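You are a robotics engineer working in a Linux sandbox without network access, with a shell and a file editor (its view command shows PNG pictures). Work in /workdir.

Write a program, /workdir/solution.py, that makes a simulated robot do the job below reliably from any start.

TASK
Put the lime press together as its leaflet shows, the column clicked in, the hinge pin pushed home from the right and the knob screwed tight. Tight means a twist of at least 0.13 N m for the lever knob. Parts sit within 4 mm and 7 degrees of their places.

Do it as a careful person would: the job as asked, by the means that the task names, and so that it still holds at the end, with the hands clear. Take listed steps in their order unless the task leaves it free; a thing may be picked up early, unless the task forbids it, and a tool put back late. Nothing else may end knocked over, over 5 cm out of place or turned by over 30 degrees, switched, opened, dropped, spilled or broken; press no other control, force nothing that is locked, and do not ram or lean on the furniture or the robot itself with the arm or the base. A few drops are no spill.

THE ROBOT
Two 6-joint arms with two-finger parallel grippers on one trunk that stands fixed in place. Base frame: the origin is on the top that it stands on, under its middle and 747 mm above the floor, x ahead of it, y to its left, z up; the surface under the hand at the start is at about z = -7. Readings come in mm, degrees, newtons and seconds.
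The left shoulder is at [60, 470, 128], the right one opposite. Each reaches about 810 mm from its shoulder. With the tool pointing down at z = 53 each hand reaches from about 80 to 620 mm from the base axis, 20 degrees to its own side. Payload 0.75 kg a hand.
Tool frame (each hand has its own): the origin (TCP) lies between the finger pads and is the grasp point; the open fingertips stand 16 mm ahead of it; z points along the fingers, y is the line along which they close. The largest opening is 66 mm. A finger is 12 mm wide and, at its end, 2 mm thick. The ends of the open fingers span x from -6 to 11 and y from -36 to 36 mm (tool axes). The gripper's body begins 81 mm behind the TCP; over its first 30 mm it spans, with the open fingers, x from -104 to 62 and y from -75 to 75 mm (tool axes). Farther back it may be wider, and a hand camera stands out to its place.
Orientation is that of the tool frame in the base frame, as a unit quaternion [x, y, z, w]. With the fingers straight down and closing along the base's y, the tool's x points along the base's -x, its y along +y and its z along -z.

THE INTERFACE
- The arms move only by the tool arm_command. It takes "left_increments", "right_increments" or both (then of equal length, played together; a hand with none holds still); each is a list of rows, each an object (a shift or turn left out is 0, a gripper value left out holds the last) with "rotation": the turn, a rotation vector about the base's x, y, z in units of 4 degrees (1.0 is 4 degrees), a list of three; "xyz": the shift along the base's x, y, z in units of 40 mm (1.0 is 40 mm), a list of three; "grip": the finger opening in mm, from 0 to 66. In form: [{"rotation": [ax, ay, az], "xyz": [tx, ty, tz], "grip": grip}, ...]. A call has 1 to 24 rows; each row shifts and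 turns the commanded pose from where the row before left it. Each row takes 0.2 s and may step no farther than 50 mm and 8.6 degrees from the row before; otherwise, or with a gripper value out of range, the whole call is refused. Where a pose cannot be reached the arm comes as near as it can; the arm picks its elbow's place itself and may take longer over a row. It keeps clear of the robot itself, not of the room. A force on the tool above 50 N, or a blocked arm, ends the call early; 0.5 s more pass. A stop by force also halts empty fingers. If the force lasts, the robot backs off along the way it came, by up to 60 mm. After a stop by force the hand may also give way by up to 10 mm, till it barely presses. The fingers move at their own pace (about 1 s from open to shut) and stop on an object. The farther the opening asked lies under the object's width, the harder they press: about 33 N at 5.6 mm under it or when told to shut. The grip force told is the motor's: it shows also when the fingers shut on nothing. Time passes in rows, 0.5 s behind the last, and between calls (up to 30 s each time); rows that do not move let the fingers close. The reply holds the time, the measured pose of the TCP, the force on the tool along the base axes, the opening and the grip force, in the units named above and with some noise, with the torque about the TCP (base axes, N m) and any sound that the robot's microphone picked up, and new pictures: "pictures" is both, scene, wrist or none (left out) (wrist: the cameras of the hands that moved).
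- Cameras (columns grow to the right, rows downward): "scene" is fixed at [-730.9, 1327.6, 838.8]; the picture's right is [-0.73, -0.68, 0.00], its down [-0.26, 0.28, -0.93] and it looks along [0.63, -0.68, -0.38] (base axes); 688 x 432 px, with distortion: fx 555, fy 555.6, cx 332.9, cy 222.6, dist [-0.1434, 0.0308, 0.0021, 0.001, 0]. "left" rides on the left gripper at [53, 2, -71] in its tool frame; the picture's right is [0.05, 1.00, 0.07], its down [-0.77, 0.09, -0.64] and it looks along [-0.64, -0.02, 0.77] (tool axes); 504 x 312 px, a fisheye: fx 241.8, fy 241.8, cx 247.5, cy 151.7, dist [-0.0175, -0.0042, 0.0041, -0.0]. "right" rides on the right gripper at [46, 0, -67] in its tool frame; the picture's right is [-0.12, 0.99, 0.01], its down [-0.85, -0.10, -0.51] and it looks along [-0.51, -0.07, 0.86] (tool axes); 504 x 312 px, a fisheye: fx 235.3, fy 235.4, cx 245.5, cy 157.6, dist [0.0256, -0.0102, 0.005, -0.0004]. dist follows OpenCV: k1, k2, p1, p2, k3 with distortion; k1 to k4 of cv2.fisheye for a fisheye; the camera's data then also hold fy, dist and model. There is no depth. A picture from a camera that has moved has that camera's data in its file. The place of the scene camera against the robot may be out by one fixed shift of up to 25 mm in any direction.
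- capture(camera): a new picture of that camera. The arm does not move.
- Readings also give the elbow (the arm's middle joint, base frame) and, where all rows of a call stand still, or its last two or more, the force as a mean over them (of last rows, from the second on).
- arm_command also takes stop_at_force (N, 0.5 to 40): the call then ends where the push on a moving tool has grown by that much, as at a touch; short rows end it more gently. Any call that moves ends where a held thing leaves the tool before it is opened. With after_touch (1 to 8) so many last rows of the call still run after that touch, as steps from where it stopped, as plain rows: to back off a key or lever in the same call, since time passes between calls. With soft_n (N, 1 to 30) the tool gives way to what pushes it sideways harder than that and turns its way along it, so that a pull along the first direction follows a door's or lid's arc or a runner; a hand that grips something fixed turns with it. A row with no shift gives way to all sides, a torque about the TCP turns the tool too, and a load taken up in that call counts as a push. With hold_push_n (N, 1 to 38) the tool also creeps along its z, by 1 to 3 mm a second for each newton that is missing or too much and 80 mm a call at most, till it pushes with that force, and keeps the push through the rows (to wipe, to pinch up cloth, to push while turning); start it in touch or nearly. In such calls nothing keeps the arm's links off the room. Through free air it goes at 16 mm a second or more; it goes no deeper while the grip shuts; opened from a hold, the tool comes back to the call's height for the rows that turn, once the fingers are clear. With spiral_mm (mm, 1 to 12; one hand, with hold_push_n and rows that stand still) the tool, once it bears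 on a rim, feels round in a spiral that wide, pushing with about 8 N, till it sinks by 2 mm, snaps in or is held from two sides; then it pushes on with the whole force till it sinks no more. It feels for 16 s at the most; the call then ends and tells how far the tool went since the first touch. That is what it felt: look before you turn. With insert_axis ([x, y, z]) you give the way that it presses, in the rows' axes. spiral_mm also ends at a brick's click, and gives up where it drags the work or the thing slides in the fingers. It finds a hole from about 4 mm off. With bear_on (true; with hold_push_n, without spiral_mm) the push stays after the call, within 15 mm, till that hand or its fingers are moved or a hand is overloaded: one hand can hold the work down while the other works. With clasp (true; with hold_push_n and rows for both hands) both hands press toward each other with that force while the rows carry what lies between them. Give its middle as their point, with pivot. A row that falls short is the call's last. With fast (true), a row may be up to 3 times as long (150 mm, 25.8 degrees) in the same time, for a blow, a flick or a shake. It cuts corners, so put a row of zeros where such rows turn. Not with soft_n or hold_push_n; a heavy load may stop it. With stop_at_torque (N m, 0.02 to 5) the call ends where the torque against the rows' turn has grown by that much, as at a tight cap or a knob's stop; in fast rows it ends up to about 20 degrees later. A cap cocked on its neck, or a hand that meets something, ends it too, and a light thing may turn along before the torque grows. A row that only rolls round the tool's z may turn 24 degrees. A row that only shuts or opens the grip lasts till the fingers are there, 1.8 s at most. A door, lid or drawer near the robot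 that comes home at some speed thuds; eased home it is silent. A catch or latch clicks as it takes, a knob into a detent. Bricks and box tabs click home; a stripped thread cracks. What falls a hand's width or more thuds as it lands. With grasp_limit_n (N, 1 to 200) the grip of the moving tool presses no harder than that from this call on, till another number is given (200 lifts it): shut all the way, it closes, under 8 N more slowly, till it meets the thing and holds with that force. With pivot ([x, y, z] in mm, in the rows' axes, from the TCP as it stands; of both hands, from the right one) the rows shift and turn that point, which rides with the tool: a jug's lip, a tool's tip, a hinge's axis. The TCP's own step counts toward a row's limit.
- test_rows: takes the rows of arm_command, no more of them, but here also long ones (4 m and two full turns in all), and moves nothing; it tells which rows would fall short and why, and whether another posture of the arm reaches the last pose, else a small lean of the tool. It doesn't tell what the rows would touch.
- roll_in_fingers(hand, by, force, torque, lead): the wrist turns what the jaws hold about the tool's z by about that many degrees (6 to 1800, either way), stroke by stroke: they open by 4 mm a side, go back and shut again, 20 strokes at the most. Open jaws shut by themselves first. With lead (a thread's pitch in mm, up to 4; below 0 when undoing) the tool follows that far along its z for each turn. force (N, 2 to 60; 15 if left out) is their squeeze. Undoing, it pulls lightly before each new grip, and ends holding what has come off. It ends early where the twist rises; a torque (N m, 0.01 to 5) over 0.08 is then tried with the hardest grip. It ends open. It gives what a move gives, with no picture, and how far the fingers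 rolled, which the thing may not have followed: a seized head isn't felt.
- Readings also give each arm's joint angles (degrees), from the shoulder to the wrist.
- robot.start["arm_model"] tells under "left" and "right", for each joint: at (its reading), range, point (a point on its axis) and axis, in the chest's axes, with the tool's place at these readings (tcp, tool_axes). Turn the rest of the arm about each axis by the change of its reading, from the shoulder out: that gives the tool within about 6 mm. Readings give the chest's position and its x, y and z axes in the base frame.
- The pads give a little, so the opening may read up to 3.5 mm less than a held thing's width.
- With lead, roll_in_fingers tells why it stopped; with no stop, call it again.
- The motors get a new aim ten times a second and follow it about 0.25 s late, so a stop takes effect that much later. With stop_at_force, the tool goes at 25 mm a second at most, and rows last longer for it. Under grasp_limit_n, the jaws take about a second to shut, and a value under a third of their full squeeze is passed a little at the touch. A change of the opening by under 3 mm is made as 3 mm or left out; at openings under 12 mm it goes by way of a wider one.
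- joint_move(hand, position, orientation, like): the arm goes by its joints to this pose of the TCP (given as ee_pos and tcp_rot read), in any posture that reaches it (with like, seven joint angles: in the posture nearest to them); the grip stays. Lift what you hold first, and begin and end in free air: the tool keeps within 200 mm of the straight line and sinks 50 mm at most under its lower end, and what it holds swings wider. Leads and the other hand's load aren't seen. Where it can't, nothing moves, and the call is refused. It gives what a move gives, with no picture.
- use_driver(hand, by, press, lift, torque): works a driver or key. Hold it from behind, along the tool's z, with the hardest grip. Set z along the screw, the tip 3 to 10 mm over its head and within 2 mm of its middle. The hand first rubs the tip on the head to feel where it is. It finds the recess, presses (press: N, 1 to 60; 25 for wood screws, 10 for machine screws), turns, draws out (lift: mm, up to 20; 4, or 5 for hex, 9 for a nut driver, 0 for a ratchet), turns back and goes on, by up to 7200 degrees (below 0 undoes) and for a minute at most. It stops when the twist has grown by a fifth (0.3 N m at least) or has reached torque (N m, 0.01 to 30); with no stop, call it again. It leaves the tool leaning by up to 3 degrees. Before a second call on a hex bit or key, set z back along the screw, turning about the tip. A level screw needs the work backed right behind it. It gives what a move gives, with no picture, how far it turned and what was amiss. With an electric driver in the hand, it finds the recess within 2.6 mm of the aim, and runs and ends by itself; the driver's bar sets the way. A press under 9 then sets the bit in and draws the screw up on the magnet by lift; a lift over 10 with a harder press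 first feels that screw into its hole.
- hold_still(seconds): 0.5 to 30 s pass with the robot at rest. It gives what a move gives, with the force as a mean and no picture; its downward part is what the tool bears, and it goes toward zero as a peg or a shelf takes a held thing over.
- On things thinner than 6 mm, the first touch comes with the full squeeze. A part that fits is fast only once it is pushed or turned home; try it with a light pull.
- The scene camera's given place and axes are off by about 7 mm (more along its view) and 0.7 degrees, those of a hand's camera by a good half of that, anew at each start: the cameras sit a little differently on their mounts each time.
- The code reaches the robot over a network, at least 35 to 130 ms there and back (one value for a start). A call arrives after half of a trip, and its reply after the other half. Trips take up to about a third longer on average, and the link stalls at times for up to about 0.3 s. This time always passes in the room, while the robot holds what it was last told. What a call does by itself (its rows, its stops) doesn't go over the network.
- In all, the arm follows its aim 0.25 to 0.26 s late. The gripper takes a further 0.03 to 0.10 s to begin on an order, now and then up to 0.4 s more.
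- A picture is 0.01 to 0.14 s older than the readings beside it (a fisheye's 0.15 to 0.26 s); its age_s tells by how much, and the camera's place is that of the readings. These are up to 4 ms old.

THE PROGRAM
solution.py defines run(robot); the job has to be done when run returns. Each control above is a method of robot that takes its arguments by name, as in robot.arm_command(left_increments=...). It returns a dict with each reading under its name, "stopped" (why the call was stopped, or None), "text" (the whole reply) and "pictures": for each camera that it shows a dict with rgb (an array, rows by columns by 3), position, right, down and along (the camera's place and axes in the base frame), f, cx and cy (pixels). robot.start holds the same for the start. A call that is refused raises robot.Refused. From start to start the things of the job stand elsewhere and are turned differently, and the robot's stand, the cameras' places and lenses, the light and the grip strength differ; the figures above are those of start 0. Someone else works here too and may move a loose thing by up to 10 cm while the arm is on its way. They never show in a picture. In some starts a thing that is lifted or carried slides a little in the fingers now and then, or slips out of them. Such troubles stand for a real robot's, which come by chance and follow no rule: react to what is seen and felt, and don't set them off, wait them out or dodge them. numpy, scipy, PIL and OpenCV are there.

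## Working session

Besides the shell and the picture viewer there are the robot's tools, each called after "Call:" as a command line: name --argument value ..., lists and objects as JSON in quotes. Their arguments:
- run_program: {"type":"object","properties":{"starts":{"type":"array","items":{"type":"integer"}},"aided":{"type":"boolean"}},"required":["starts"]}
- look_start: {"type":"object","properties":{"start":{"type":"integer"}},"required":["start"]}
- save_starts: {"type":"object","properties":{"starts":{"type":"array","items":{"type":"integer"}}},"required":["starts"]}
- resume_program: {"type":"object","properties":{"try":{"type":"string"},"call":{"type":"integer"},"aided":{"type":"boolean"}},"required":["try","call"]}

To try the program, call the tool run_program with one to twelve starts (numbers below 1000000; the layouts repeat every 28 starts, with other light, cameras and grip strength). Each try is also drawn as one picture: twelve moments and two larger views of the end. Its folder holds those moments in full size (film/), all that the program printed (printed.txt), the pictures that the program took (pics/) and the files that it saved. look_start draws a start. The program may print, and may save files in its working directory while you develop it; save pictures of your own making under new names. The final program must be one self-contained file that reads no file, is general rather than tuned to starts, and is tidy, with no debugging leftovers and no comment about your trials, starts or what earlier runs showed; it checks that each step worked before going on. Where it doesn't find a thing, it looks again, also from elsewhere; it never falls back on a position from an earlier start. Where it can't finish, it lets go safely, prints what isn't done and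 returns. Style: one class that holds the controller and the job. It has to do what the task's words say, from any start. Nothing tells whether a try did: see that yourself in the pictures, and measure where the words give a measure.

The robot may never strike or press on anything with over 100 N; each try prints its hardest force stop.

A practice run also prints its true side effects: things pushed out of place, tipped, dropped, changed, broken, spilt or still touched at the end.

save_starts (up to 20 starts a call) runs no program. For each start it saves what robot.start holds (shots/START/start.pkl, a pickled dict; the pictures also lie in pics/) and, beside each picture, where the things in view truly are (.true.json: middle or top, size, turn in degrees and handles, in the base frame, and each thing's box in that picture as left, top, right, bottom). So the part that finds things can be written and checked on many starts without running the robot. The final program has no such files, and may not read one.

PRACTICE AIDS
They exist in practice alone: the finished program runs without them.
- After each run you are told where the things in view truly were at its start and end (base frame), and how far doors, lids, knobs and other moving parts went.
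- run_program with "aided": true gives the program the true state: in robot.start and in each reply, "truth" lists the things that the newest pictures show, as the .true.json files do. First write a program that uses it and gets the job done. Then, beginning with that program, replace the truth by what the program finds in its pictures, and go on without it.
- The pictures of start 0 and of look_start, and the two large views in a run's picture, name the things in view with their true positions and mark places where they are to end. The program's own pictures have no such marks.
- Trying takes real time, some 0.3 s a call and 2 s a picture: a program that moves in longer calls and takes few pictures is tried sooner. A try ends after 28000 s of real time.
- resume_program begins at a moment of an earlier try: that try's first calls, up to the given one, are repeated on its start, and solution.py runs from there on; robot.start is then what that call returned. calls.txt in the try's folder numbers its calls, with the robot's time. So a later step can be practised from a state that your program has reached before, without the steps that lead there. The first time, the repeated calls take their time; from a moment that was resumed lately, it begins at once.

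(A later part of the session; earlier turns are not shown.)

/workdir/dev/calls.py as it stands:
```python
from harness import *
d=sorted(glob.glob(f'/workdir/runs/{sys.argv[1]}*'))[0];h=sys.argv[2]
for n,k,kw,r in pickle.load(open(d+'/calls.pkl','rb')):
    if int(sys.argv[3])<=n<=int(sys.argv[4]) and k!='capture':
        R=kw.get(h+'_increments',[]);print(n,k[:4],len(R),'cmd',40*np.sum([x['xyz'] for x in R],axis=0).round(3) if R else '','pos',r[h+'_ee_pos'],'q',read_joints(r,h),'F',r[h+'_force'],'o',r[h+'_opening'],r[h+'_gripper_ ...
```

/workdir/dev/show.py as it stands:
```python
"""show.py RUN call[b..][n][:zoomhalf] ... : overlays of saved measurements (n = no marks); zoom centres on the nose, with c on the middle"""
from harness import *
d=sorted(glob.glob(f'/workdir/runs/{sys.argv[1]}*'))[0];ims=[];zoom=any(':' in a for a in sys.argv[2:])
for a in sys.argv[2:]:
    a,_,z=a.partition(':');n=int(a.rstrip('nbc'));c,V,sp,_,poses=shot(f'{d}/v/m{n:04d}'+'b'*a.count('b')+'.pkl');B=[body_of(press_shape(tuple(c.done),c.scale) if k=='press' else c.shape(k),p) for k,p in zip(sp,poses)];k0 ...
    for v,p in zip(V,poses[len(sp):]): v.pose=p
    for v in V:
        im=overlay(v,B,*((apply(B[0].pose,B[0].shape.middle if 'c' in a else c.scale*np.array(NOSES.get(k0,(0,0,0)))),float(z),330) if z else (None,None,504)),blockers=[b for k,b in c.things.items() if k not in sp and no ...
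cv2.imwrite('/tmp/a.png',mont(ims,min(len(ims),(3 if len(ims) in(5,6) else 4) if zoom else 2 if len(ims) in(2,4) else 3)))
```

```bash
cd /workdir/dev; python calls.py 066_start103 left 393 424 | grep -v " 0 cmd" | cut -c1-150; python calls.py 066_start105 right 556 566 | cut -c1-150;  python calls.py 066_start105 right 582 586 | cut -c1-150; python show.py 066_start103 414 431
```

```text
394 arm_ 24 cmd [-139.92 -331.84  151.64] pos [216.2, -35.7, 410.7] q [-81.15  28.8   19.19  22.72  97.08 -38.32] F [1.3, -7.0, 3.5] o 1.8 32.7 
395 arm_ 5 cmd [ 14.64  -8.32 -59.36] pos [229.4, -42.8, 347.4] q [-79.21  19.32  48.62  21.02  79.71 -43.41] F [2.0, -9.5, 4.9] o 1.8 32.6 
403 arm_ 4 cmd [  7.12  -2.16 -41.28] pos [235.8, -44.6, 306.1] q [-78.09  17.31  59.52  20.31  71.7  -44.62] F [1.9, -10.6, 4.1] o 1.8 33.3 
404 arm_ 4 cmd [ 13.4  -17.52 -38.36] pos [247.5, -56.3, 282.4] q [-76.97  18.27  63.35  20.71  65.16 -43.95] F [0.7, -0.6, 1.5] o 1.8 32.3 
405 arm_ 5 cmd [  8.84 -11.2  -60.44] pos [257.1, -67.2, 222.7] q [-76.39  22.25  67.78  22.13  59.99 -45.4 ] F [0.1, -0.8, 2.0] o 1.8 32.6 
406 arm_ 4 cmd [  9.08 -15.84 -38.16] pos [267.3, -82.9, 183.0] q [-75.54  26.86  67.79  22.3   55.81 -45.6 ] F [-1.2, 1.5, 0.6] o 1.8 33.7 
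407 arm_ 3 cmd [  5.84  -7.68 -34.32] pos [272.1, -91.2, 150.8] q [-75.18  29.81  68.99  23.01  51.96 -45.52] F [-0.8, 0.4, 2.9] o 1.8 33.0 
415 arm_ 2 cmd [-2.72  0.68 -9.84] pos [268.5, -93.5, 147.8] q [-75.95  29.84  70.02  25.09  50.65 -46.23] F [0.7, -4.0, 8.5] o 2.2 32.8 
416 arm_ 2 cmd [  1.44   4.4  -10.28] pos [267.7, -94.3, 146.6] q [-75.93  29.84  70.22  24.8   50.2  -46.22] F [-0.1, -5.9, 11.2] o 2.2 33.2 
417 arm_ 2 cmd [ -0.84   4.92 -10.4 ] pos [267.0, -93.6, 146.0] q [-75.9   29.68  70.55  24.5   50.04 -46.21] F [2.9, -13.7, 16.0] o 2.5 33.3 
418 arm_ 1 cmd [-1.68  5.4  -6.36] pos [264.3, -83.3, 128.8] q [-75.83  29.77  72.67  23.88  50.78 -48.24] F [-0.3, -4.2, 12.5] o 3.6 33.5 
419 arm_ 1 cmd [ 0.88 -4.12 -3.16] pos [263.9, -84.8, 126.4] q [-76.24  29.88  73.39  25.72  49.68 -49.6 ] F [-3.5, 1.2, 12.2] o 4.0 33.4 
420 arm_ 1 cmd [ 3.08  0.4  -4.4 ] pos [263.9, -85.4, 125.3] q [-76.16  29.76  73.91  25.68  48.78 -49.61] F [-5.9, 4.8, 18.1] o 4.3 33.4 
421 arm_ 1 cmd [ 0.52  2.52 -5.32] pos [263.9, -85.2, 125.3] q [-76.03  29.3   74.88  25.71  47.49 -49.42] F [-4.6, 2.3, 20.9] o 4.3 33.3 
422 arm_ 4 cmd [ -7.88 -14.96  33.16] pos [266.6, -90.0, 129.3] q [-76.27  30.2   72.89  26.9   48.59 -50.  ] F [-1.1, -0.8, 4.3] o 4.0 33.6 
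423 arm_ 1 cmd [ 0.16 -1.36  6.76] pos [266.7, -90.2, 132.3] q [-76.3   30.21  72.25  26.7   49.38 -49.43] F [-2.4, 7.0, 1.2] o 3.2 32.8 
556 arm_ 1 cmd [ 2.64 -4.    4.2 ] pos [357.9, -56.7, 56.9] q [ 51.33  35.52  70.46   7.63  74.87 -91.6 ] F [0.6, 5.7, -2.5] o 34.1 31.8 
557 arm_ 1 cmd [ 5.84  0.76 12.36] pos [362.7, -59.0, 57.4] q [ 50.68  35.46  70.5    7.85  74.54 -90.67] F [0.7, 6.5, -10.3] o 34.3 32.1 
558 arm_ 3 cmd [-16.88   4.4  -21.44] pos [365.6, -61.0, 57.5] q [ 50.29  35.45  70.49   7.81  74.53 -90.35] F [5.9, 5.0, -0.9] o 34.1 31.9 
559 arm_ 3 cmd [0. 0. 0.] pos [363.9, -59.8, 57.7] q [ 50.52  35.43  70.49   7.82  74.54 -90.36] F [3.4, 4.1, 0.5] o 42.2 0.1 
560 arm_ 4 cmd [ 7.   -6.64 50.72] pos [367.0, -65.5, 97.5] q [ 49.79  33.48  66.11   7.77  81.6  -90.38] F [-0.7, 0.2, -3.0] o 42.2 0.0 
561 arm_ 3 cmd [0. 0. 0.] pos [368.7, -66.7, 99.0] q [ 49.76  33.27  66.13   7.24  81.57 -89.97] F [1.7, 1.7, -3.1] o 66.0 0.0 
562 hold 0 cmd  pos [368.7, -66.7, 99.1] q [ 49.76  33.26  66.12   7.25  81.58 -89.97] F [1.3, 0.8, -2.2] o 66.0 0.1 
564 arm_ 21 cmd [ -84.36 -373.96  238.8 ] pos [288.4, -436.8, 356.8] q [ 10.87 -35.18  99.5   -2.99  90.68   0.73] F [3.3, 0.3, 3.1] o 66.0 0.1 
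565 arm_ 0 cmd  pos [288.4, -436.8, 356.8] q [ 10.87 -35.18  99.5   -2.99  90.68   0.73] F [3.3, 1.0, 2.6] o 66.0 0.0 
566 hold 0 cmd  pos [288.4, -436.8, 356.8] q [ 10.87 -35.18  99.5   -2.99  90.68   0.73] F [2.8, 1.2, 3.6] o 66.0 0.1 
582 hold 0 cmd  pos [288.4, -436.9, 356.8] q [ 10.85 -35.18  99.5   -3.    90.68   0.73] F [3.3, 1.4, 3.6] o 66.0 0.1 
584 arm_ 22 cmd [ 125.88  327.52 -236.92] pos [411.5, -113.2, 113.9] q [  30.63   37.98   64.7    39.84   91.88 -108.27] F [-6.4, -4.4, -0.9] o 66.0 0
585 hold 0 cmd  pos [411.5, -113.2, 113.9] q [  30.63   37.98   64.7    39.84   91.88 -108.27] F [-7.5, -4.8, -0.4] o 66.0 0.1 
```

View /tmp/a.png

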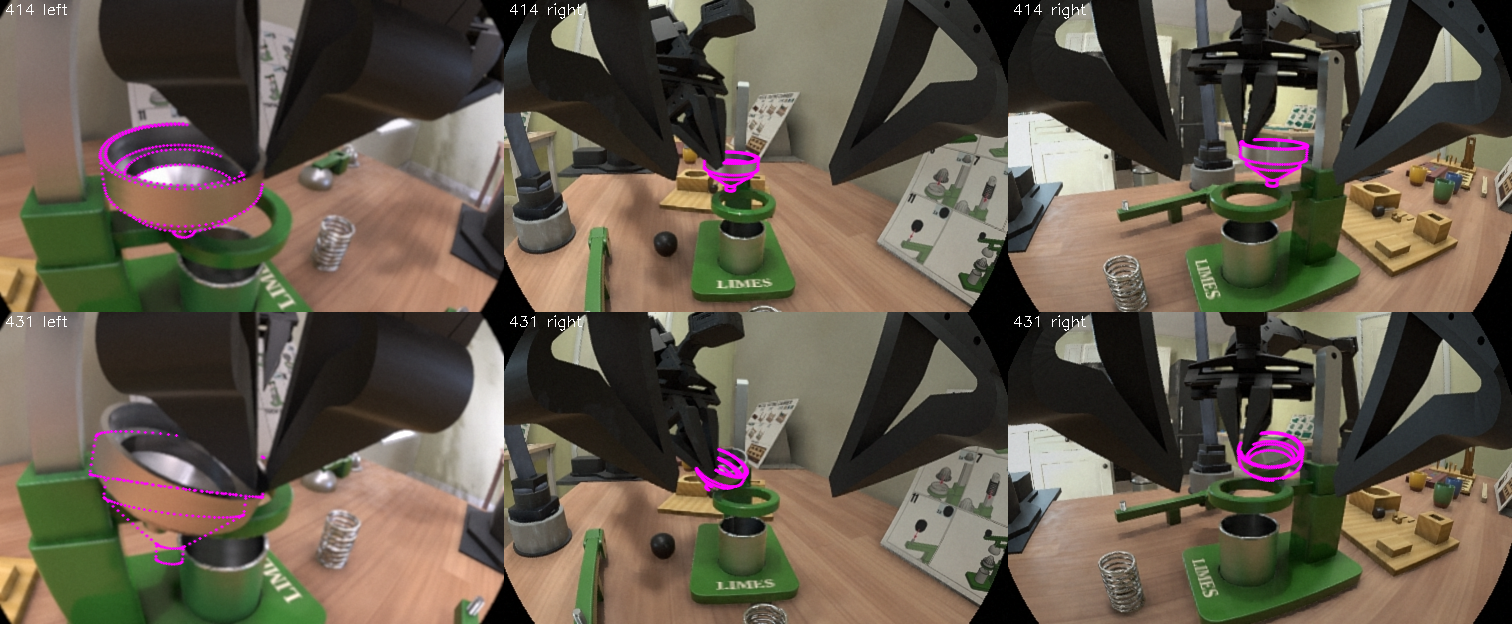

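```bash
cd /workdir && ls && wc -l src/*.py && cat src/m_control.py
```

```text
dev
pics
runs
shots
solution.py
src
src_040
src_041
src_059
src_061
start0
   202 src/a_geometry.py
   139 src/b_solids.py
   192 src/c_parts.py
   130 src/d_fit.py
   138 src/e_calibrate.py
   151 src/f_search.py
   165 src/g_paths.py
    91 src/h_grips.py
   193 src/m_control.py
   135 src/n_seeing.py
   176 src/o_planning.py
   583 src/p_handling.py
   177 src/q_job.py
  2472 total


# ---------------------------------------------------------------- the controller and the job

OPEN = 66.0
# The share of a shape's edges that has to be borne out from afar, from close by, after a mishap, and to end a search.
SURE, CLEAR, BEYOND_DOUBT, PLAINLY = 0.35, 0.4, 0.5, 0.6
LIFT = 40.0
TIGHT = 0.13
ATTEMPTS = 6
# The cost of putting a part down once more; it is high for those that tip easily.
DETOUR = {**dict.fromkeys(SEATS, 4.0), "column": 30.0, "funnel": 12.0, "lever": 10.0, "pin": 6.0}
# By how much a fit may shift and turn a thing.
IN_HAND, AT_REST, IN_SEAT = (1.5, 0.25, 1.5, 0.2, 3, 0.2), (3, 3, 1, 1, 1, 3), (1, 1, 1.5, 1, 1, 1)
ON_TABLE, IN_PLAY, LOOSE = (3, 3, 1, 0.1, 0.1, 1.5), (1.5, 1.5, 1, 0.4, 0.4, 0.5), (3, 3, 3, 3, 3, 3)
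PECKS = ((0, 0), (0, 0), (0.8, 0), (-0.8, 0), (0, 0), (0, 1), (0, -1), (1.4, 0), (-1.4, 0))
JOINT_PLAY = np.array([0.12, 0.75, 0.3, 0.15, 0.25, 0.15])
# In N m for a degree.
JOINT_STIFFNESS = np.array([0.8, 5, 4.2, 0.9, 0.75, 0.18])
JOINT_SAG = np.array([0, 0.5, 0, 0, 0.4, 0])
PARKED = {"left": np.array([-15.0, -35, 100, 0, 90, 0]), "right": np.array([10.0, -35, 100, 0, 90, 0])}
SURVEY = {
    "left": [(-10, 15, 55, 0, 115, 65), (-70, 15, 75, 45, 75, 105), (-70, -5, 95, 40, 65, 110),
             (-80, -15, 95, 25, 110, 25), (-70, 0, 85, -15, 90, -95), (-25, 5, 75, -30, 100, -75),
             (-15, -25, 110, -50, 85, -115)],
    "right": [(60, 5, 70, 5, 115, 25), (35, 15, 75, 50, 55, 100), (5, -25, 110, 35, 105, 75),
              (70, -45, 115, 15, 100, 90), (45, -35, 115, -10, 115, 20), (0, -20, 95, -10, 110, -105),
              (40, -15, 105, -20, 60, -120), (70, 5, 70, -25, 85, -120)]}


class PressBuilder:
    """Drives the robot through the job.  A step that can't go on raises RuntimeError."""

    def __init__(self, robot):
        self.robot, self.reply, self.clicked = robot, robot.start, False
        self.aim = {hand: read_joints(self.reply, hand) for hand in HANDS}
        self.slack = {hand: np.zeros(6) for hand in HANDS}
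        self.lead = {hand: np.zeros(6) for hand in HANDS}
        self.mount = {hand: inverse(read_tool(self.reply, hand)) @ camera_pose(self.reply["pictures"][hand])
                      for hand in HANDS}
        self.errors = np.zeros(24)
        self.table, self.scale = 190.0, 1.0
        self.things, self.clutter, self.done = {}, np.zeros((0, 3)), ["base"]
        self.failed_grips = []

    # ------------------------------------------------------------ readings

    def joints(self, hand):
        return read_joints(self.reply, hand) + self.errors[ERROR_SLOT[hand]][:6]

    def tool(self, hand):
        return forward(hand, self.joints(hand))

    def opening(self, hand):
        return self.reply[hand + "_opening"]

    def load(self, hand):
        return next((body for body in self.things.values() if body.hand == hand), None)

    def obstacles(self, hand=None, without=()):
        """Points on everything in the way; with a hand, its load is left out and the other arm is included."""
        clouds = [apply(body.pose, body.shape.cloud) for name, body in self.things.items()
                  if name not in without and (hand is None or body.hand != hand)]
        if hand:
            clouds.append(arm_cloud(OTHER[hand], self.joints(OTHER[hand])))
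        return np.ascontiguousarray(np.concatenate([fixture_cloud(), self.clutter, *clouds]).T)

    # ------------------------------------------------------------ moving

    def take_reply(self, reply):
        self.reply, sound = reply, str(reply.get("heard"))
        self.clicked = "snap" in sound or "click" in sound or (self.clicked and "pop" not in sound)
        for name, body in self.things.items():
            if body.hand:
                body.pose = self.tool(body.hand) @ body.grip
                if "left the tool" in str(reply["stopped"]) or self.opening(body.hand) < 0.85 * body.pinch.width - 4:
                    self.aim[body.hand], body.hand = read_joints(reply, body.hand), None
                    raise RuntimeError(f"the {name} has slipped out of the fingers")

    def command(self, hand, aims, grip=None, **options):
        """Aims the arm at these postures, one in each row.  Returns why it stopped early, or None."""
        for first in range(0, len(aims), 24):
            rows = self.rows(hand, aims[first:first + 24])
            if grip is not None and not first:
                rows[0]["grip"] = float(np.clip(grip, 0, OPEN))
            self.take_reply(self.robot.arm_command(**{hand + "_increments": rows}, **options))
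            if self.reply["stopped"]:
                self.aim[hand], self.lead[hand] = read_joints(self.reply, hand), -JOINT_SAG
                return self.reply["stopped"]
        return None

    def rows(self, hand, aims):
        """Takes the aim through these postures, and returns the rows that do so."""
        rows = []
        for aim in aims:
            step = step_between(forward(hand, self.aim[hand]), forward(hand, aim))
            rows.append({"xyz": (step[:3] / 40).tolist(), "rotation": (step[3:] / 4).tolist()})
            self.slack[hand] = np.clip(self.slack[hand] + aim - self.aim[hand], -JOINT_PLAY, JOINT_PLAY)
            self.aim[hand] = aim
        return rows

    def travel(self, hand, goal, grip=None):
        """Takes the arm to a posture on a path that keeps clear of everything."""
        if goal is None:
            raise RuntimeError(f"the {hand} arm can't reach its place")
        if joint_distance(self.joints(hand), goal) < 15 and grip is None:
            return
        cloud, load = self.obstacles(hand), self.load(hand)
        opening = max(self.opening(hand), grip or 0)

        def room(q):
            own = arm_room(hand, q, opening, cloud, self.table)
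            return min(own, part_room(load.shape, forward(hand, q) @ load.grip, cloud, self.table)) if load else own

        start = self.joints(hand)
        route = find_route(hand, start, goal, room, 26) or find_route(hand, start, goal, room, 14)
        if not route:
            raise RuntimeError(f"the {hand} arm has no free path")
        aims = [q - self.errors[ERROR_SLOT[hand]][:6] - JOINT_SAG for q in route]
        aims[0] = self.aim[hand] = np.clip(self.aim[hand], aims[0] - JOINT_PLAY - 0.6, aims[0] + JOINT_PLAY + 0.6)
        stopped = self.command(hand, paced(hand, aims, 36 if load else 47) + aims[-1:], grip)
        if stopped:
            raise RuntimeError(f"the {hand} arm was stopped: {stopped}")
        self.note_lead(hand)

    def park(self, hand):
        self.travel(hand, PARKED[hand])

    def nudge(self, hand, tool, pace=10.0, press=0.0):
        """Shifts the aim by as much as the tool lies off this pose, and by the press, taking up the joints' play."""
        posture = joints_for(hand, tool)
        if posture is None:
            raise RuntimeError(f"the {hand} arm can't reach its place")
        change = posture - self.joints(hand) + press
        take_up = (np.sign(change) * JOINT_PLAY - self.slack[hand]) * np.minimum(np.abs(change) / 0.15, 0.8)
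        start = self.aim[hand] + take_up
        return self.command(hand, paced(hand, [start, start + change], pace))

    def pressing(self, hand, force, point):
        """The change of aim that makes the soft arm press with this force at the point."""
        wrench = np.r_[np.degrees(force), np.cross(point - self.tool(hand)[:3, 3], force)] / 1000
        return wrench @ jacobian(hand, self.joints(hand)) / JOINT_STIFFNESS

    def glide(self, hand, goal):
        """Moves the tool straight to near the goal."""
        here = self.tool(hand)
        step = step_between(here, goal)
        for share in np.linspace(0, 1, int(2 + norm(step[:3]) / 50))[1:]:
            if self.nudge(hand, stepped(here, share * step), 14):
                raise RuntimeError(f"the {hand} arm was stopped: {self.reply['stopped']}")

    def advance(self, hand, goal, way, point=None, step=3.0, patience=6.0, steer=1.0):
        """Feeds the tool along the way to the goal, and steers the point that it carries onto its line.

        Gives up when the aim has run ahead by the patience, in mm.  Returns how far short of the goal it ended.
        """
        offset = np.eye(4) if point is None else shift(*apply(inverse(self.tool(hand)), point))
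        lag = 0.0
        while True:
            here = self.tool(hand) @ offset
            miss = step_between(here, goal @ offset)
            left = miss[:3] @ way
            if left < 1 or lag > patience or (lag and -way @ self.reply[hand + "_force"] > 15):
                return left
            ahead, aside = min(step, 0.7 * left + 0.4), miss[:3] - left * way
            wish = np.r_[ahead * way + steer * aside * np.clip(norm(aside), 0.5, 0.9),
                         miss[3:] * np.clip(norm(miss[3:]), 0.6, 0.9)]
            if self.nudge(hand, stepped(here, wish) @ inverse(offset)):
                return left
            went = ((self.tool(hand) @ offset)[:3, 3] - here[:3, 3]) @ way
            lag = max(lag + ahead - 1.6 * max(went, 0), 0.0)

    def feel_round(self, hand, way):
        """Lets the tool seek a hole in a spiral."""
        if not self.command(hand, [self.aim[hand]] * 2, hold_push_n=3, spiral_mm=3, insert_axis=way.tolist()):
            self.aim[hand] = read_joints(self.reply, hand) + self.lead[hand]
        self.relax(hand)

    def relax(self, hand):
        """Takes the aim back to where the arm is, so that it no longer presses on anything."""
        self.command(hand, paced(hand, [self.aim[hand], read_joints(self.reply, hand) + self.lead[hand]], 12))
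        self.slack[hand] = np.zeros(6)

    def note_lead(self, hand):
        """Notes how far the aim leads the arm while that touches nothing."""
        self.lead[hand] = self.aim[hand] - self.slack[hand] - read_joints(self.reply, hand)

    def wait(self, seconds):
        self.take_reply(self.robot.hold_still(seconds=seconds))

    def set_grip(self, hand, opening, **options):
        self.command(hand, [self.aim[hand]] * 3, opening, **options)
```

```bash
cd /workdir && cat src/g_paths.py
```

```text
# ---------------------------------------------------------------- room to move

FAR = 40.0
FINGER_BONUS = 8.0
# The robot by itself keeps these points of a hand well away from the arm's foot.
KNUCKLES = np.r_[np.linspace((0, -34, -28), (0, 34, -28), 5), [(-95, -12, -112), (-95, 12, -112)]]
FOOT_GUARD = 114.0


@functools.cache
def fixture_cloud():
    """The robot's mast and the feet of its arms."""
    mast = [lathe([(0, 0), (55, 0), (55, 50), (40, 100), (0, 100)], 16),
            moved(shift(z=100) @ turn("y", -15), block(-20, 20, -25, 25, 0, 400))]
    foot = [block(-200, 105, -105, 105, 0, 12), lathe([(0, 12), (72, 12), (72, 70), (0, 70)], 16)]
    feet = [moved(shift(*SHOULDER[hand][:2]), solid) for hand in HANDS for solid in foot]
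    return cloud_of(shape_of(mast + feet).faces, 14)


@functools.cache
def arm_clouds():
    return [cloud_of(capped(list(corners.reshape(2, 4, 3))).faces, 14) for corners in arm_cells(50).corners]


@functools.cache
def hand_shape(opening):
    pieces = arm_cells(opening).corners[:10].reshape(-1, 2, 4, 3)
    shape = shape_of([capped(list(ends), trust=0) for ends in pieces])
    shape.cells = cells_of(pieces)
    return shape


@functools.lru_cache(maxsize=8)
def hand_cloud(opening):
    return cloud_of(hand_shape(opening).faces, 6)


def arm_cloud(hand, q):
    links = link_poses(hand, q)
    return np.concatenate([apply(links[k], cloud) for k, cloud in zip(arm_cells(50).links, arm_clouds())])


def gaps(cells, frames, cloud, floor):
    """How far each cell, placed in its frame, stays from the cloud and the floor."""
    axes, origins = frames[:, :3, :3].transpose(0, 2, 1), frames[:, None, :3, 3]
    corners, normals = cells.corners @ axes + origins, cells.planes[..., :3] @ axes
    offsets = cells.planes[..., 3] - dot(normals, origins)
    low, high = corners.min(axis=1) - FAR, corners.max(axis=1) + FAR
    result = np.minimum(low[:, 2] + FAR - floor, FAR)
    result[10:] = FAR
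    for group in np.split(np.arange(len(corners)), [k for k in (6, 10) if k < len(corners)]):
        inside = (cloud > low[group].min(axis=0)[:, None]) & (cloud < high[group].max(axis=0)[:, None])
        distance = normals[group] @ cloud[:, inside.all(axis=0)] + offsets[group, :, None]
        result[group] = np.minimum(result[group], distance.max(axis=1).min(axis=1, initial=FAR))
    return result


def arm_room(hand, q, opening, cloud, floor):
    """The arm's least distance from anything.  The fingers may come closer than the rest, except to its own foot."""
    cells, links = arm_cells(round(opening)), np.array(link_poses(hand, q))
    room = gaps(cells, links[cells.links], cloud, floor)
    from_foot = np.abs(apply(links[-1], KNUCKLES) - SHOULDER[hand] * (1, 1, 0)) - (22, 23, 31)
    return min(room[:6].min() + FINGER_BONUS, room[6:].min(), norm(np.maximum(from_foot, 0)).min() - FOOT_GUARD)


def part_room(shape, pose, cloud, floor=-np.inf):
    return gaps(shape.cells, pose[None], cloud, floor).min()


def joint_distance(a, b):
    """Roughly how far the hand travels between two postures."""
    return norm((a - b) * (8, 7, 6, 3.5, 3.5, 2))


def steerable(q):
    return q[4] > 12 and q[2] > 20 and wrist_radius(q) > 90 and np.minimum(q - JOINT_LOW, JOINT_HIGH - q).min() > 3


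def raised(hand, q, height):
    """The posture with the tool higher, and drawn toward the shoulder as far as that takes."""
    tool = forward(hand, q)
    inward = -turn("z", q[0])[:2, 0]
    options = (joints_for(hand, shift(*inward * back, height) @ tool, 3) for back in range(0, 240, 20))
    return next((option for option in options if option is not None and steerable(option)), q)


def find_route(hand, start, goal, room, margin):
    """Postures that lead from start to goal with the margin kept, or as much of it as the two ends allow."""
    ends = [(end, room(end) - 2) for end in (start, goal)]

    def free(a, b):
        stations = np.linspace(a, b, int(3 + joint_distance(a, b) / 20))
        return all(room(q) >= min(margin, *(least + margin * joint_distance(q, end) / 150 for end, least in ends))
                   for q in (*stations[2::4], *stations[::4], *stations[1::2]))

    nodes = [start, goal] + [raised(hand, end, height) for end in (start, goal) for height in (40, 100, 170, 250)]
    nodes += [np.r_[end[0], shoulder, 85, end[3:]] for end in (start, goal) for shoulder in (-10, -32)]
    dice, tested = np.random.default_rng(0), {}
    for scatter in (0.4, 0.4, 1, 0.4, 1, 1.5, 0.7, 0):
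        cost = joint_distance(np.array(nodes)[:, None], np.array(nodes)) + 30
        while True:
            for (i, j), passable in tested.items():
                cost[i, j] = cost[j, i] = cost[i, j] * passable
            behind, path = dijkstra(cost, indices=1, return_predecessors=True)[1], [0]
            if behind[0] < 0:
                break
            while path[-1] != 1:
                i, j = path[-1], behind[path[-1]]
                if (i, j) not in tested:
                    tested[i, j] = free(nodes[i], nodes[j])
                if not tested[i, j]:
                    break
                path.append(j)
            else:
                return [nodes[k] for k in path]
        extra = [node + scatter * dice.normal(0, (14, 10, 10, 15, 15, 40)) for node in nodes[:14] + 4 * nodes[:2]]
        nodes += [q for q in extra if steerable(q) and room(q) > margin]
    return None


def paced(hand, postures, pace):
    """The path through the postures, cut into rows of at most that many mm; it starts and ends gently."""
    path = []
    for a, b in zip(postures, postures[1:]):
        tools = [forward(hand, q) for q in np.linspace(a, b, 9)]
        steps = np.array([step_between(one, two) for one, two in zip(tools, tools[1:])])
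        count = int(1 + 8.3 * max(norm(steps[:, :3]).max() / pace, norm(steps[:, 3:]).max() / min(8.4, pace / 3)))
        path += list(np.linspace(a, b, count + 1)[1:])
    if len(path) > 2 and pace > 15:
        path = [0.6 * postures[0] + 0.4 * path[0], *path[:-1],
                *(path[-1] + rest * (path[-2] - path[-1]) for rest in (0.4, 0.1, 0))]
    return path


def slides(base, clouds):
    """Every pose to which the base can be slid: poses, the pose before each, and the clouds met on the way.

    The first cloud stays where it is; the others may be cleared away, and count as one bit each.
    """
    half = (base.shape.high - base.shape.low)[:2] / 2 + 11
    middle = flat(apply(base.pose, base.shape.core))
    places = middle + lattice(*(12 * np.round((corner - middle) / 12) for corner in (90 - 400j, 600 + 150j)), 12)
    turns = flat(base.pose[:2, 0]) * np.exp(1j * np.radians(np.arange(0, 360, 10)))
    met, near = np.zeros((2, len(turns), *places.shape), int)
    for (k, spin), (bit, cloud) in itertools.product(enumerate(turns), enumerate(clouds)):
        points, spots = (at_height(items / spin, 0)[..., :2] / half for items in (flat(cloud), places))
        room = KDTree(points).query(spots, p=np.inf, distance_upper_bound=1.2)[0]
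        met[k] += (room < 1) << bit
        near[k] += (room < 1.2) << bit
    nodes, start = np.arange(met.size).reshape(met.shape), np.abs(places - middle).argmin()
    toll = (1 + 2 * (near > 0) + 10.0 * np.bitwise_count(met) + 1000 * (met & 1)).ravel().astype(float)
    graph = sparse.csr_array((met.size, met.size))
    for step in itertools.product((-1, 0, 1), repeat=3):
        a, b = (grid[:, 1:-1, 1:-1].ravel() for grid in (nodes, np.roll(nodes, step, (0, 1, 2))))
        graph += sparse.csr_array((norm(step) * toll[b], (a, b)), graph.shape)
    far, before = dijkstra(graph, indices=start, return_predecessors=True)
    met, steps = met.ravel(), np.where(np.isfinite(far), 0, 999)
    met[start] = 0
    for node in np.argsort(far)[1:np.isfinite(far).sum()]:
        met[node], steps[node] = met[node] | met[before[node]], steps[before[node]] + 1
    turns = np.repeat(turns, places.size)
    origins = np.tile(places.ravel(), len(nodes)) - turns * flat(base.shape.core)
    return Record(origins=origins, turns=turns, before=before, met=met | (near.ravel() & ~1), steps=steps)
```

```bash
cd /workdir && cat src/p_handling.py | sed -n 1,330p
```

```text
    # ------------------------------------------------------------ measuring from close by

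    def hands(self):
        return [body_of(hand_shape(round(self.opening(hand))), self.tool(hand)) for hand in HANDS]

    def measure(self, views, spreads, blurs):
        """Fits the named things to the views, as the first view's hand sees them, and returns the fitted copies.

        The name "press" stands for all that has been put together so far, but for what has play in the hinge.
        """
        bodies, named = [], list(spreads)
        for name, spread in spreads.items():
            known = self.things["base" if name == "press" else name]
            shape, pose, about = known.shape, known.pose, None
            if name == "press":
                rigid = [part for part in self.done if part not in HINGED]
                shape, named = press_shape(tuple(rigid), self.scale), named + rigid
            elif known.hand:
                about, pinch = self.tool(known.hand) @ shift(*PAD), known.pinch.tool @ shift(*PAD)
                pose = about @ from_six(to_six(inverse(about) @ pose @ pinch) * (1, 0, 1, 0, 1, 0)) @ inverse(pinch)
            bodies.append(body_of(shape, pose, np.array(spread), about, known.hand))
        others = [body for name, body in self.things.items() if name not in named]
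        self.fitted = fit(views, bodies, others + self.hands(), blurs, views[0].hand)
        return bodies

    def adopt(self, name, pose):
        if name == "press":
            move = pose @ inverse(self.things["base"].pose)
            for part in self.done:
                self.things[part].pose = move @ self.things[part].pose if part in HINGED else pose @ self.in_press(part)
        else:
            body = self.things[name]
            body.pose = pose
            if body.hand:
                body.grip = inverse(self.tool(body.hand)) @ pose

    def refit(self, views, spreads, blurs=(6, 3, 1.5)):
        found = self.measure(views, spreads, blurs)
        for name, body in zip(spreads, found):
            self.adopt(name, body.pose)
        return found[0]

    def watch_post(self, hand, point, sight, reserved=(), distances=(40, 70, 110, 160)):
        """A posture in which the hand sees the point along about this heading, clear of the reserved clouds."""
        other, options = OTHER[hand], []
        cloud = np.concatenate([self.obstacles(hand), *(points.T for points in reserved)], axis=1)
        screens = [body for body in (self.hands()[HANDS.index(other)], self.load(other)) if body]
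        screens = np.concatenate([apply(body.pose, body.shape.faces) for body in screens])
        for way, tilt, distance in itertools.product(range(0, 360, 15), (0, 15, 30, 45), distances):
            focus = TIP + distance * turn("y", -20)[:3, 2]
            q = joints_for(hand, shift(*point) @ turn("z", way) @ turn("y", -tilt) @ DOWN @ shift(*-focus), 8)
            cost = strain(q) + 8 * np.sin(np.radians(way - sight)) ** 2 + distance / 40 + abs(tilt - 35) / 15
            options.append((cost, way, q))
        for cost, way, q in sorted(options, key=lambda option: option[0]):
            if cost < np.inf and arm_room(hand, q, OPEN, cloud, self.table) > 28:
                if not hidden(screens, (forward(hand, q) @ self.mount[hand])[:3, 3], point[None] - 20 * UP)[0]:
                    return Record(hand=hand, posture=q, sight=way)
        return Record(hand=hand, posture=PARKED[hand], sight=sight)

    def view_from(self, post):
        self.travel(post.hand, post.posture)
        return self.look(post.hand)

    def confirm(self, views, name, spread, guesses=(), least=CLEAR):
        """Fits a thing to the views, if need be from other guesses too.  Returns whether it is plainly there."""
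        before = self.things["base" if name == "press" else name].pose
        best = self.refit(views, {name: spread})
        bar = best.support + 0.06
        for guess in (before, *guesses):
            if best.support < PLAINLY:
                self.adopt(name, guess)
                other = self.refit(views, {name: spread}, (12, 6, 3, 1.5))
                if other.support > bar:
                    best, bar = other, other.support
        if name == "knob" and not best.hand:
            best.pose = turned_by_hole(views, best)
        self.adopt(name, best.pose if best.support > least else before)
        return best.support > least

    def find_in_hand(self, name, views=None):
        """Measures how the held part lies in the fingers, in which it may have slid or swung."""
        body = self.things[name]
        views, pad = views or [self.look(body.hand)], self.tool(body.hand) @ shift(*PAD)
        slips = [shift(z=7), *(turn("y", angle) for angle in (12, -12, 25, -25, 38, -38))]
        return self.confirm(views, name, IN_HAND, [pad @ slip @ inverse(pad) @ body.pose for slip in slips])

    def has_given_way(self, name):
        """Whether the held part has swung or slid in the fingers since it was last measured."""
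        before = self.things[name].pose
        self.find_in_hand(name)
        if norm(self.nose(name) - self.nose(name, before)) > 3:
            return True
        self.adopt(name, before)
        return False

    def find_guide(self, name, views):
        """Measures what a part is fitted to: the press, or the lever, which may swing aside on it."""
        if GUIDES[name][0] != "lever":
            return self.confirm(views, "press", ON_TABLE)
        return self.confirm(views, "lever", AT_REST, [self.seat("lever") @ turn("z", swing) for swing in (0, 4, -4)])

    def find_on_guide(self, name, views, least=CLEAR):
        """Looks for a part all along its way into its seat."""
        before, outs = self.things[name].pose, np.arange(0, self.depth(name), 6 + self.depth(name) / 25)
        guesses = [shift(*-out * self.way_in(name)) @ self.seat(name) for out in outs]
        if self.confirm(views, name, LOOSE, guesses, least) and self.in_line(name):
            return True
        self.adopt(name, before)
        return False

    def find_again(self, name):
        """Looks for a part round its last place and then all over the table, and makes sure of it from close by."""
        body = self.things[name]
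        last, place = body.pose, flat(apply(body.pose, body.shape.core))

        def promise(other):
            return other.merit + 0.1 * (other.pose[2, 2] > 0.98) - abs(flat(other.pose[:3, 3]) - place) / 2500

        for swing in (0, 4, -6):
            area = WORK_AREA if swing else place + 250 * np.array([-1 - 1j, 1 + 1j])
            views = self.survey(swing) if swing else self.views_round(at_height(place, self.table))
            found = [other for tipped in (False, True) for other in self.sightings(name, views, area, tipped)]
            for other in sorted((other for other in found if other.support > SURE), key=promise)[:-4:-1]:
                body.pose, spread = other.pose, AT_REST if other.pose[2, 2] > 0.98 else LOOSE
                if self.confirm(self.close_views(name), name, spread, least=BEYOND_DOUBT):
                    return
            body.pose = last
        raise RuntimeError(f"the {name} is nowhere to be seen")

    def views_round(self, point):
        views = []
        for hand in HANDS:
            self.park(OTHER[hand])
            posts = [self.watch_post(hand, point, sight, distances=(170, 230)) for sight in (30, 90, 150)]
            views += [self.view_from(post) for post in {tuple(post.posture): post for post in posts}.values()]
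        return views

    def close_views(self, name):
        middle = apply(self.things[name].pose, self.shape(name).middle)
        hand = min(HANDS, key=lambda arm: norm(middle - SHOULDER[arm]))
        self.park(OTHER[hand])
        post = self.watch_post(hand, middle, heading(middle - SHOULDER[hand]), distances=(70, 110, 160))
        return [self.view_from(post), self.view_from(self.watch_post(hand, middle, post.sight + 90))]

    def press_views(self, hands):
        middle = apply(self.things["base"].pose, press_shape(tuple(self.done), self.scale).middle)
        return [self.view_from(self.watch_post(hand, middle, sight, distances=(120, 170, 230)))
                for hand, sight in zip(hands, (135, 45))]

    # ------------------------------------------------------------ taking and leaving

    def grasp(self, name, way, spread=AT_REST):
        """Looks at a part from just above it, goes down and shuts the fingers on it."""
        hand, body = way.hand, self.things[name]
        body.pose = way.start
        self.failed_grips.append(body.pose @ way.grip.tool)
        self.travel(hand, joints_for(hand, body.pose @ way.grip.tool @ shift(z=-BACK_OFF)), OPEN)
        if not self.confirm([self.look(hand)], name, spread) or norm(step_between(way.start, body.pose)[3:]) > 30:
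            raise RuntimeError(f"the {name} isn't where it was")
        tool = body.pose @ way.grip.tool
        self.set_grip(hand, way.grip.opening)
        if self.advance(hand, tool, tool[:3, 2], step=12, patience=20) < 4:
            self.note_lead(hand)
            self.set_grip(hand, 0, grasp_limit_n=200)
        if not -4 < self.opening(hand) - way.grip.width < 2.5:
            self.let_go(hand)
            raise RuntimeError(f"the fingers have missed the {name}")
        body.hand, body.pinch, self.failed_grips = hand, way.grip, []
        self.adopt(name, body.pose)

    def take(self, name, way):
        self.park(OTHER[way.hand])
        self.grasp(name, way)
        start = self.tool(way.hand)
        if not self.in_line(name):
            self.glide(way.hand, shift(z=LIFT + 15 * (name == "column")) @ start)
        elif not self.threaded(name):
            self.withdraw(name, self.depth(name) + 22, 6)
        if not self.find_in_hand(name):
            if not self.in_line(name):
                self.advance(way.hand, start, -UP, step=10)
                self.let_go(way.hand)
            raise RuntimeError(f"the {name} hasn't come along")

    def pass_on(self, name, plan):
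        """Holds a part out for the other hand, which takes it over."""
        body = self.things[name]
        giver = body.hand
        self.travel(giver, joints_for(giver, plan.pose @ inverse(body.grip)))
        self.find_in_hand(name)
        body.hand, plan.start = None, body.pose @ plan.spin
        try:
            self.grasp(name, plan, LOOSE)
        finally:
            body.hand = body.hand or giver
        self.let_go(giver)
        self.park(giver)
        self.find_in_hand(name)

    def open_fingers(self, hand):
        self.relax(hand)
        if self.load(hand):
            self.load(hand).hand = None
        self.set_grip(hand, self.opening(hand) + 8)

    def let_go(self, hand):
        self.open_fingers(hand)
        self.glide(hand, self.tool(hand) @ shift(z=-BACK_OFF))
        self.set_grip(hand, OPEN)

    def put_down(self, name, goal):
        """Stands the held part on the table."""
        body = self.things[name]
        hand, tool = body.hand, goal @ inverse(body.grip)
        self.travel(hand, joints_for(hand, shift(z=LIFT) @ tool))
        self.find_in_hand(name)
        tool = goal @ inverse(body.grip)
        self.advance(hand, shift(z=4) @ tool, -UP, body.pose[:3, 3], 18)
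        self.advance(hand, shift(z=-7) @ tool, -UP, body.pose[:3, 3], 2, 4)
        self.let_go(hand)
        if not self.confirm([self.look(hand)], name, AT_REST, [goal]):
            raise RuntimeError(f"the {name} hasn't stayed where it was put")

    def slide_base(self, path):
        """Slides the base, which is too heavy to lift, along the path, with a new grip wherever that is needed."""
        cloud, body = self.obstacles(without=["base"]), self.things["base"]

        def distance(pose):
            return norm(step_between(body.pose, pose) * (1, 1, 0, 0, 0, 2))

        def stretch(way):
            postures = (joints_for(way.hand, pose @ way.grip.tool @ shift(z=back), 5)
                        for pose in path for back in (0, -BACK_OFF))
            return len(list(itertools.takewhile(
                lambda q: strain(q) < 4 and arm_room(way.hand, q, OPEN, cloud, self.table) > 16, postures))) // 2

        for _ in range(6):
            options = [(stretch(way), way) for way in self.ways("base", body.pose, cloud)[:24]]
            count, way = max(options, key=lambda option: option[0], default=(0, None))
            if count < 2 or distance(path[-1]) < 11:
                return
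            self.park(OTHER[way.hand])
            self.grasp("base", way)
            stations = np.array([step_between(body.pose, pose) for pose in path[:count]]) * (1, 1, 0, 0, 0, 1)
            stations[:, 5], start = np.unwrap(stations[:, 5], period=360), body.pose
            stations = np.repeat(stations, [2] * (count - 1) + [4], axis=0)
            ahead = [stepped(start, step) for step in ndimage.uniform_filter1d(stations, 4, axis=0, mode="nearest")]
            while ahead:
                self.drag(way.hand, ahead[0] @ inverse(body.grip))
                del ahead[:1 + np.argmin([distance(pose) for pose in ahead])]
            self.let_go(way.hand)
            body.pose = self.on_table(body.pose)
            self.confirm([self.look(way.hand)], "press", ON_TABLE)
            path = [body.pose, *path[min(count, len(path) - 1):]]

    def drag(self, hand, goal):
        """Pulls up to the goal in short steps, so that what sticks doesn't jump far, and then bears some of it."""
        way, last = step_between(self.tool(hand), goal) * (1, 1, 0, 0, 0, 1.7), np.inf
        for _ in range(14):
            here = self.tool(hand)
            miss = step_between(here, goal) * (1, 1, 0.5, 0.3, 0.3, 1)
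            size = max(norm(miss[:3]), 1.3 * norm(miss[3:]))
            if size < 5 or miss @ unit(way) < 2:
                return
            ease, last = (size > last - 1) * np.clip(self.reply[hand + "_force"][2] + 7, 0, 4), size
            if self.nudge(hand, stepped(here, miss * min(0.9, 6 / size)),
                          press=self.pressing(hand, ease * UP, apply(here, PAD))):
                break
        raise RuntimeError("the base doesn't slide")

    # ------------------------------------------------------------ fitting parts together

    def way_in(self, name):
        return self.seat(name)[:3, 0] if name == "pin" else -self.seat(name)[:3, 2]

    def depth(self, name):
        return self.scale * GUIDES[name][1]

    def nose(self, name, pose=None):
        point = self.scale * np.array(NOSES.get(name, (0, 0, 0)))
        return apply(self.things[name].pose if pose is None else pose, point)

    def tool_for(self, name, out):
        """The tool's pose that holds a part this far out of its seat."""
        body = self.things[name]
        return shift(*-out * self.way_in(name)) @ self.seat(name) @ body.spin @ inverse(body.grip)

    def feed(self, name, out, step, patience, aside=(0, 0, 0), **options):
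        """Feeds the held part toward its seat till it is that far out of it.  Returns how far short it ended."""
        return self.advance(self.things[name].hand, shift(*aside) @ self.tool_for(name, out), self.way_in(name),
                            self.nose(name), step, patience, **options)

    def off_seat(self, name):
        """How far a part is out of its seat along the way in, how far beside that line, and by what angle."""
        pose, seat, way = self.things[name].pose, self.seat(name), self.way_in(name)
        miss = self.nose(name, seat) - self.nose(name)
        angle = min(norm(to_six(inverse(seat @ spin) @ pose)[3:]) for spin in symmetries(name, self.scale, 3))
        return miss @ way, norm(np.cross(miss, way)), angle

    def in_line(self, name, leeway=0):
        """Whether a part is on its way into its seat."""
        out, aside, _ = self.off_seat(name)
        beside = max(aside - 15, -12 - out, out - self.depth(name) - 30)
        return GUIDES[name][0] in self.done and beside < leeway

    def threaded(self, name):
        """Whether a part is so far in or on its guide that it stays there."""
        out, aside, angle = self.off_seat(name)
        return -6 < out < (0.92 if name == "pin" else 0.7) * self.depth(name) and aside < 5 and angle < 12

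    def sweep(self, name):
        """Points on the arm and its load on their way to the seat."""
        body = self.things[name]
        tools = [self.tool_for(name, out) for out in (self.depth(name), SHORT.get(name, 0))]
        postures = [joints_for(body.hand, tool) for tool in (*tools, tools[1] @ shift(z=-BACK_OFF))]
        return ([arm_cloud(body.hand, q) for q in postures if q is not None]
                + [apply(tool @ body.grip, body.shape.cloud) for tool in tools])

    def side_post(self, name, earlier=None):
        """A post for the other hand to watch a held part meet its guide, or a second one out of the part's way."""
        mouth = self.nose(name, self.seat(name)) - min(self.depth(name), self.off_seat(name)[0]) * self.way_in(name)
        sight = earlier.sight + 90 if earlier else heading(self.things["base"].pose[:2, 0])
        return self.watch_post(OTHER[self.things[name].hand], mouth, sight, self.sweep(name)[:None if earlier else 1])

    def line_up(self, name):
        """Holds a part just before its guide."""
        hand, depth = self.things[name].hand, self.depth(name)
        self.travel(hand, joints_for(hand, self.tool_for(name, depth + 22)))
        self.find_in_hand(name)
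        if not self.find_guide(name, [self.look(hand), self.view_from(self.side_post(name))]):
```

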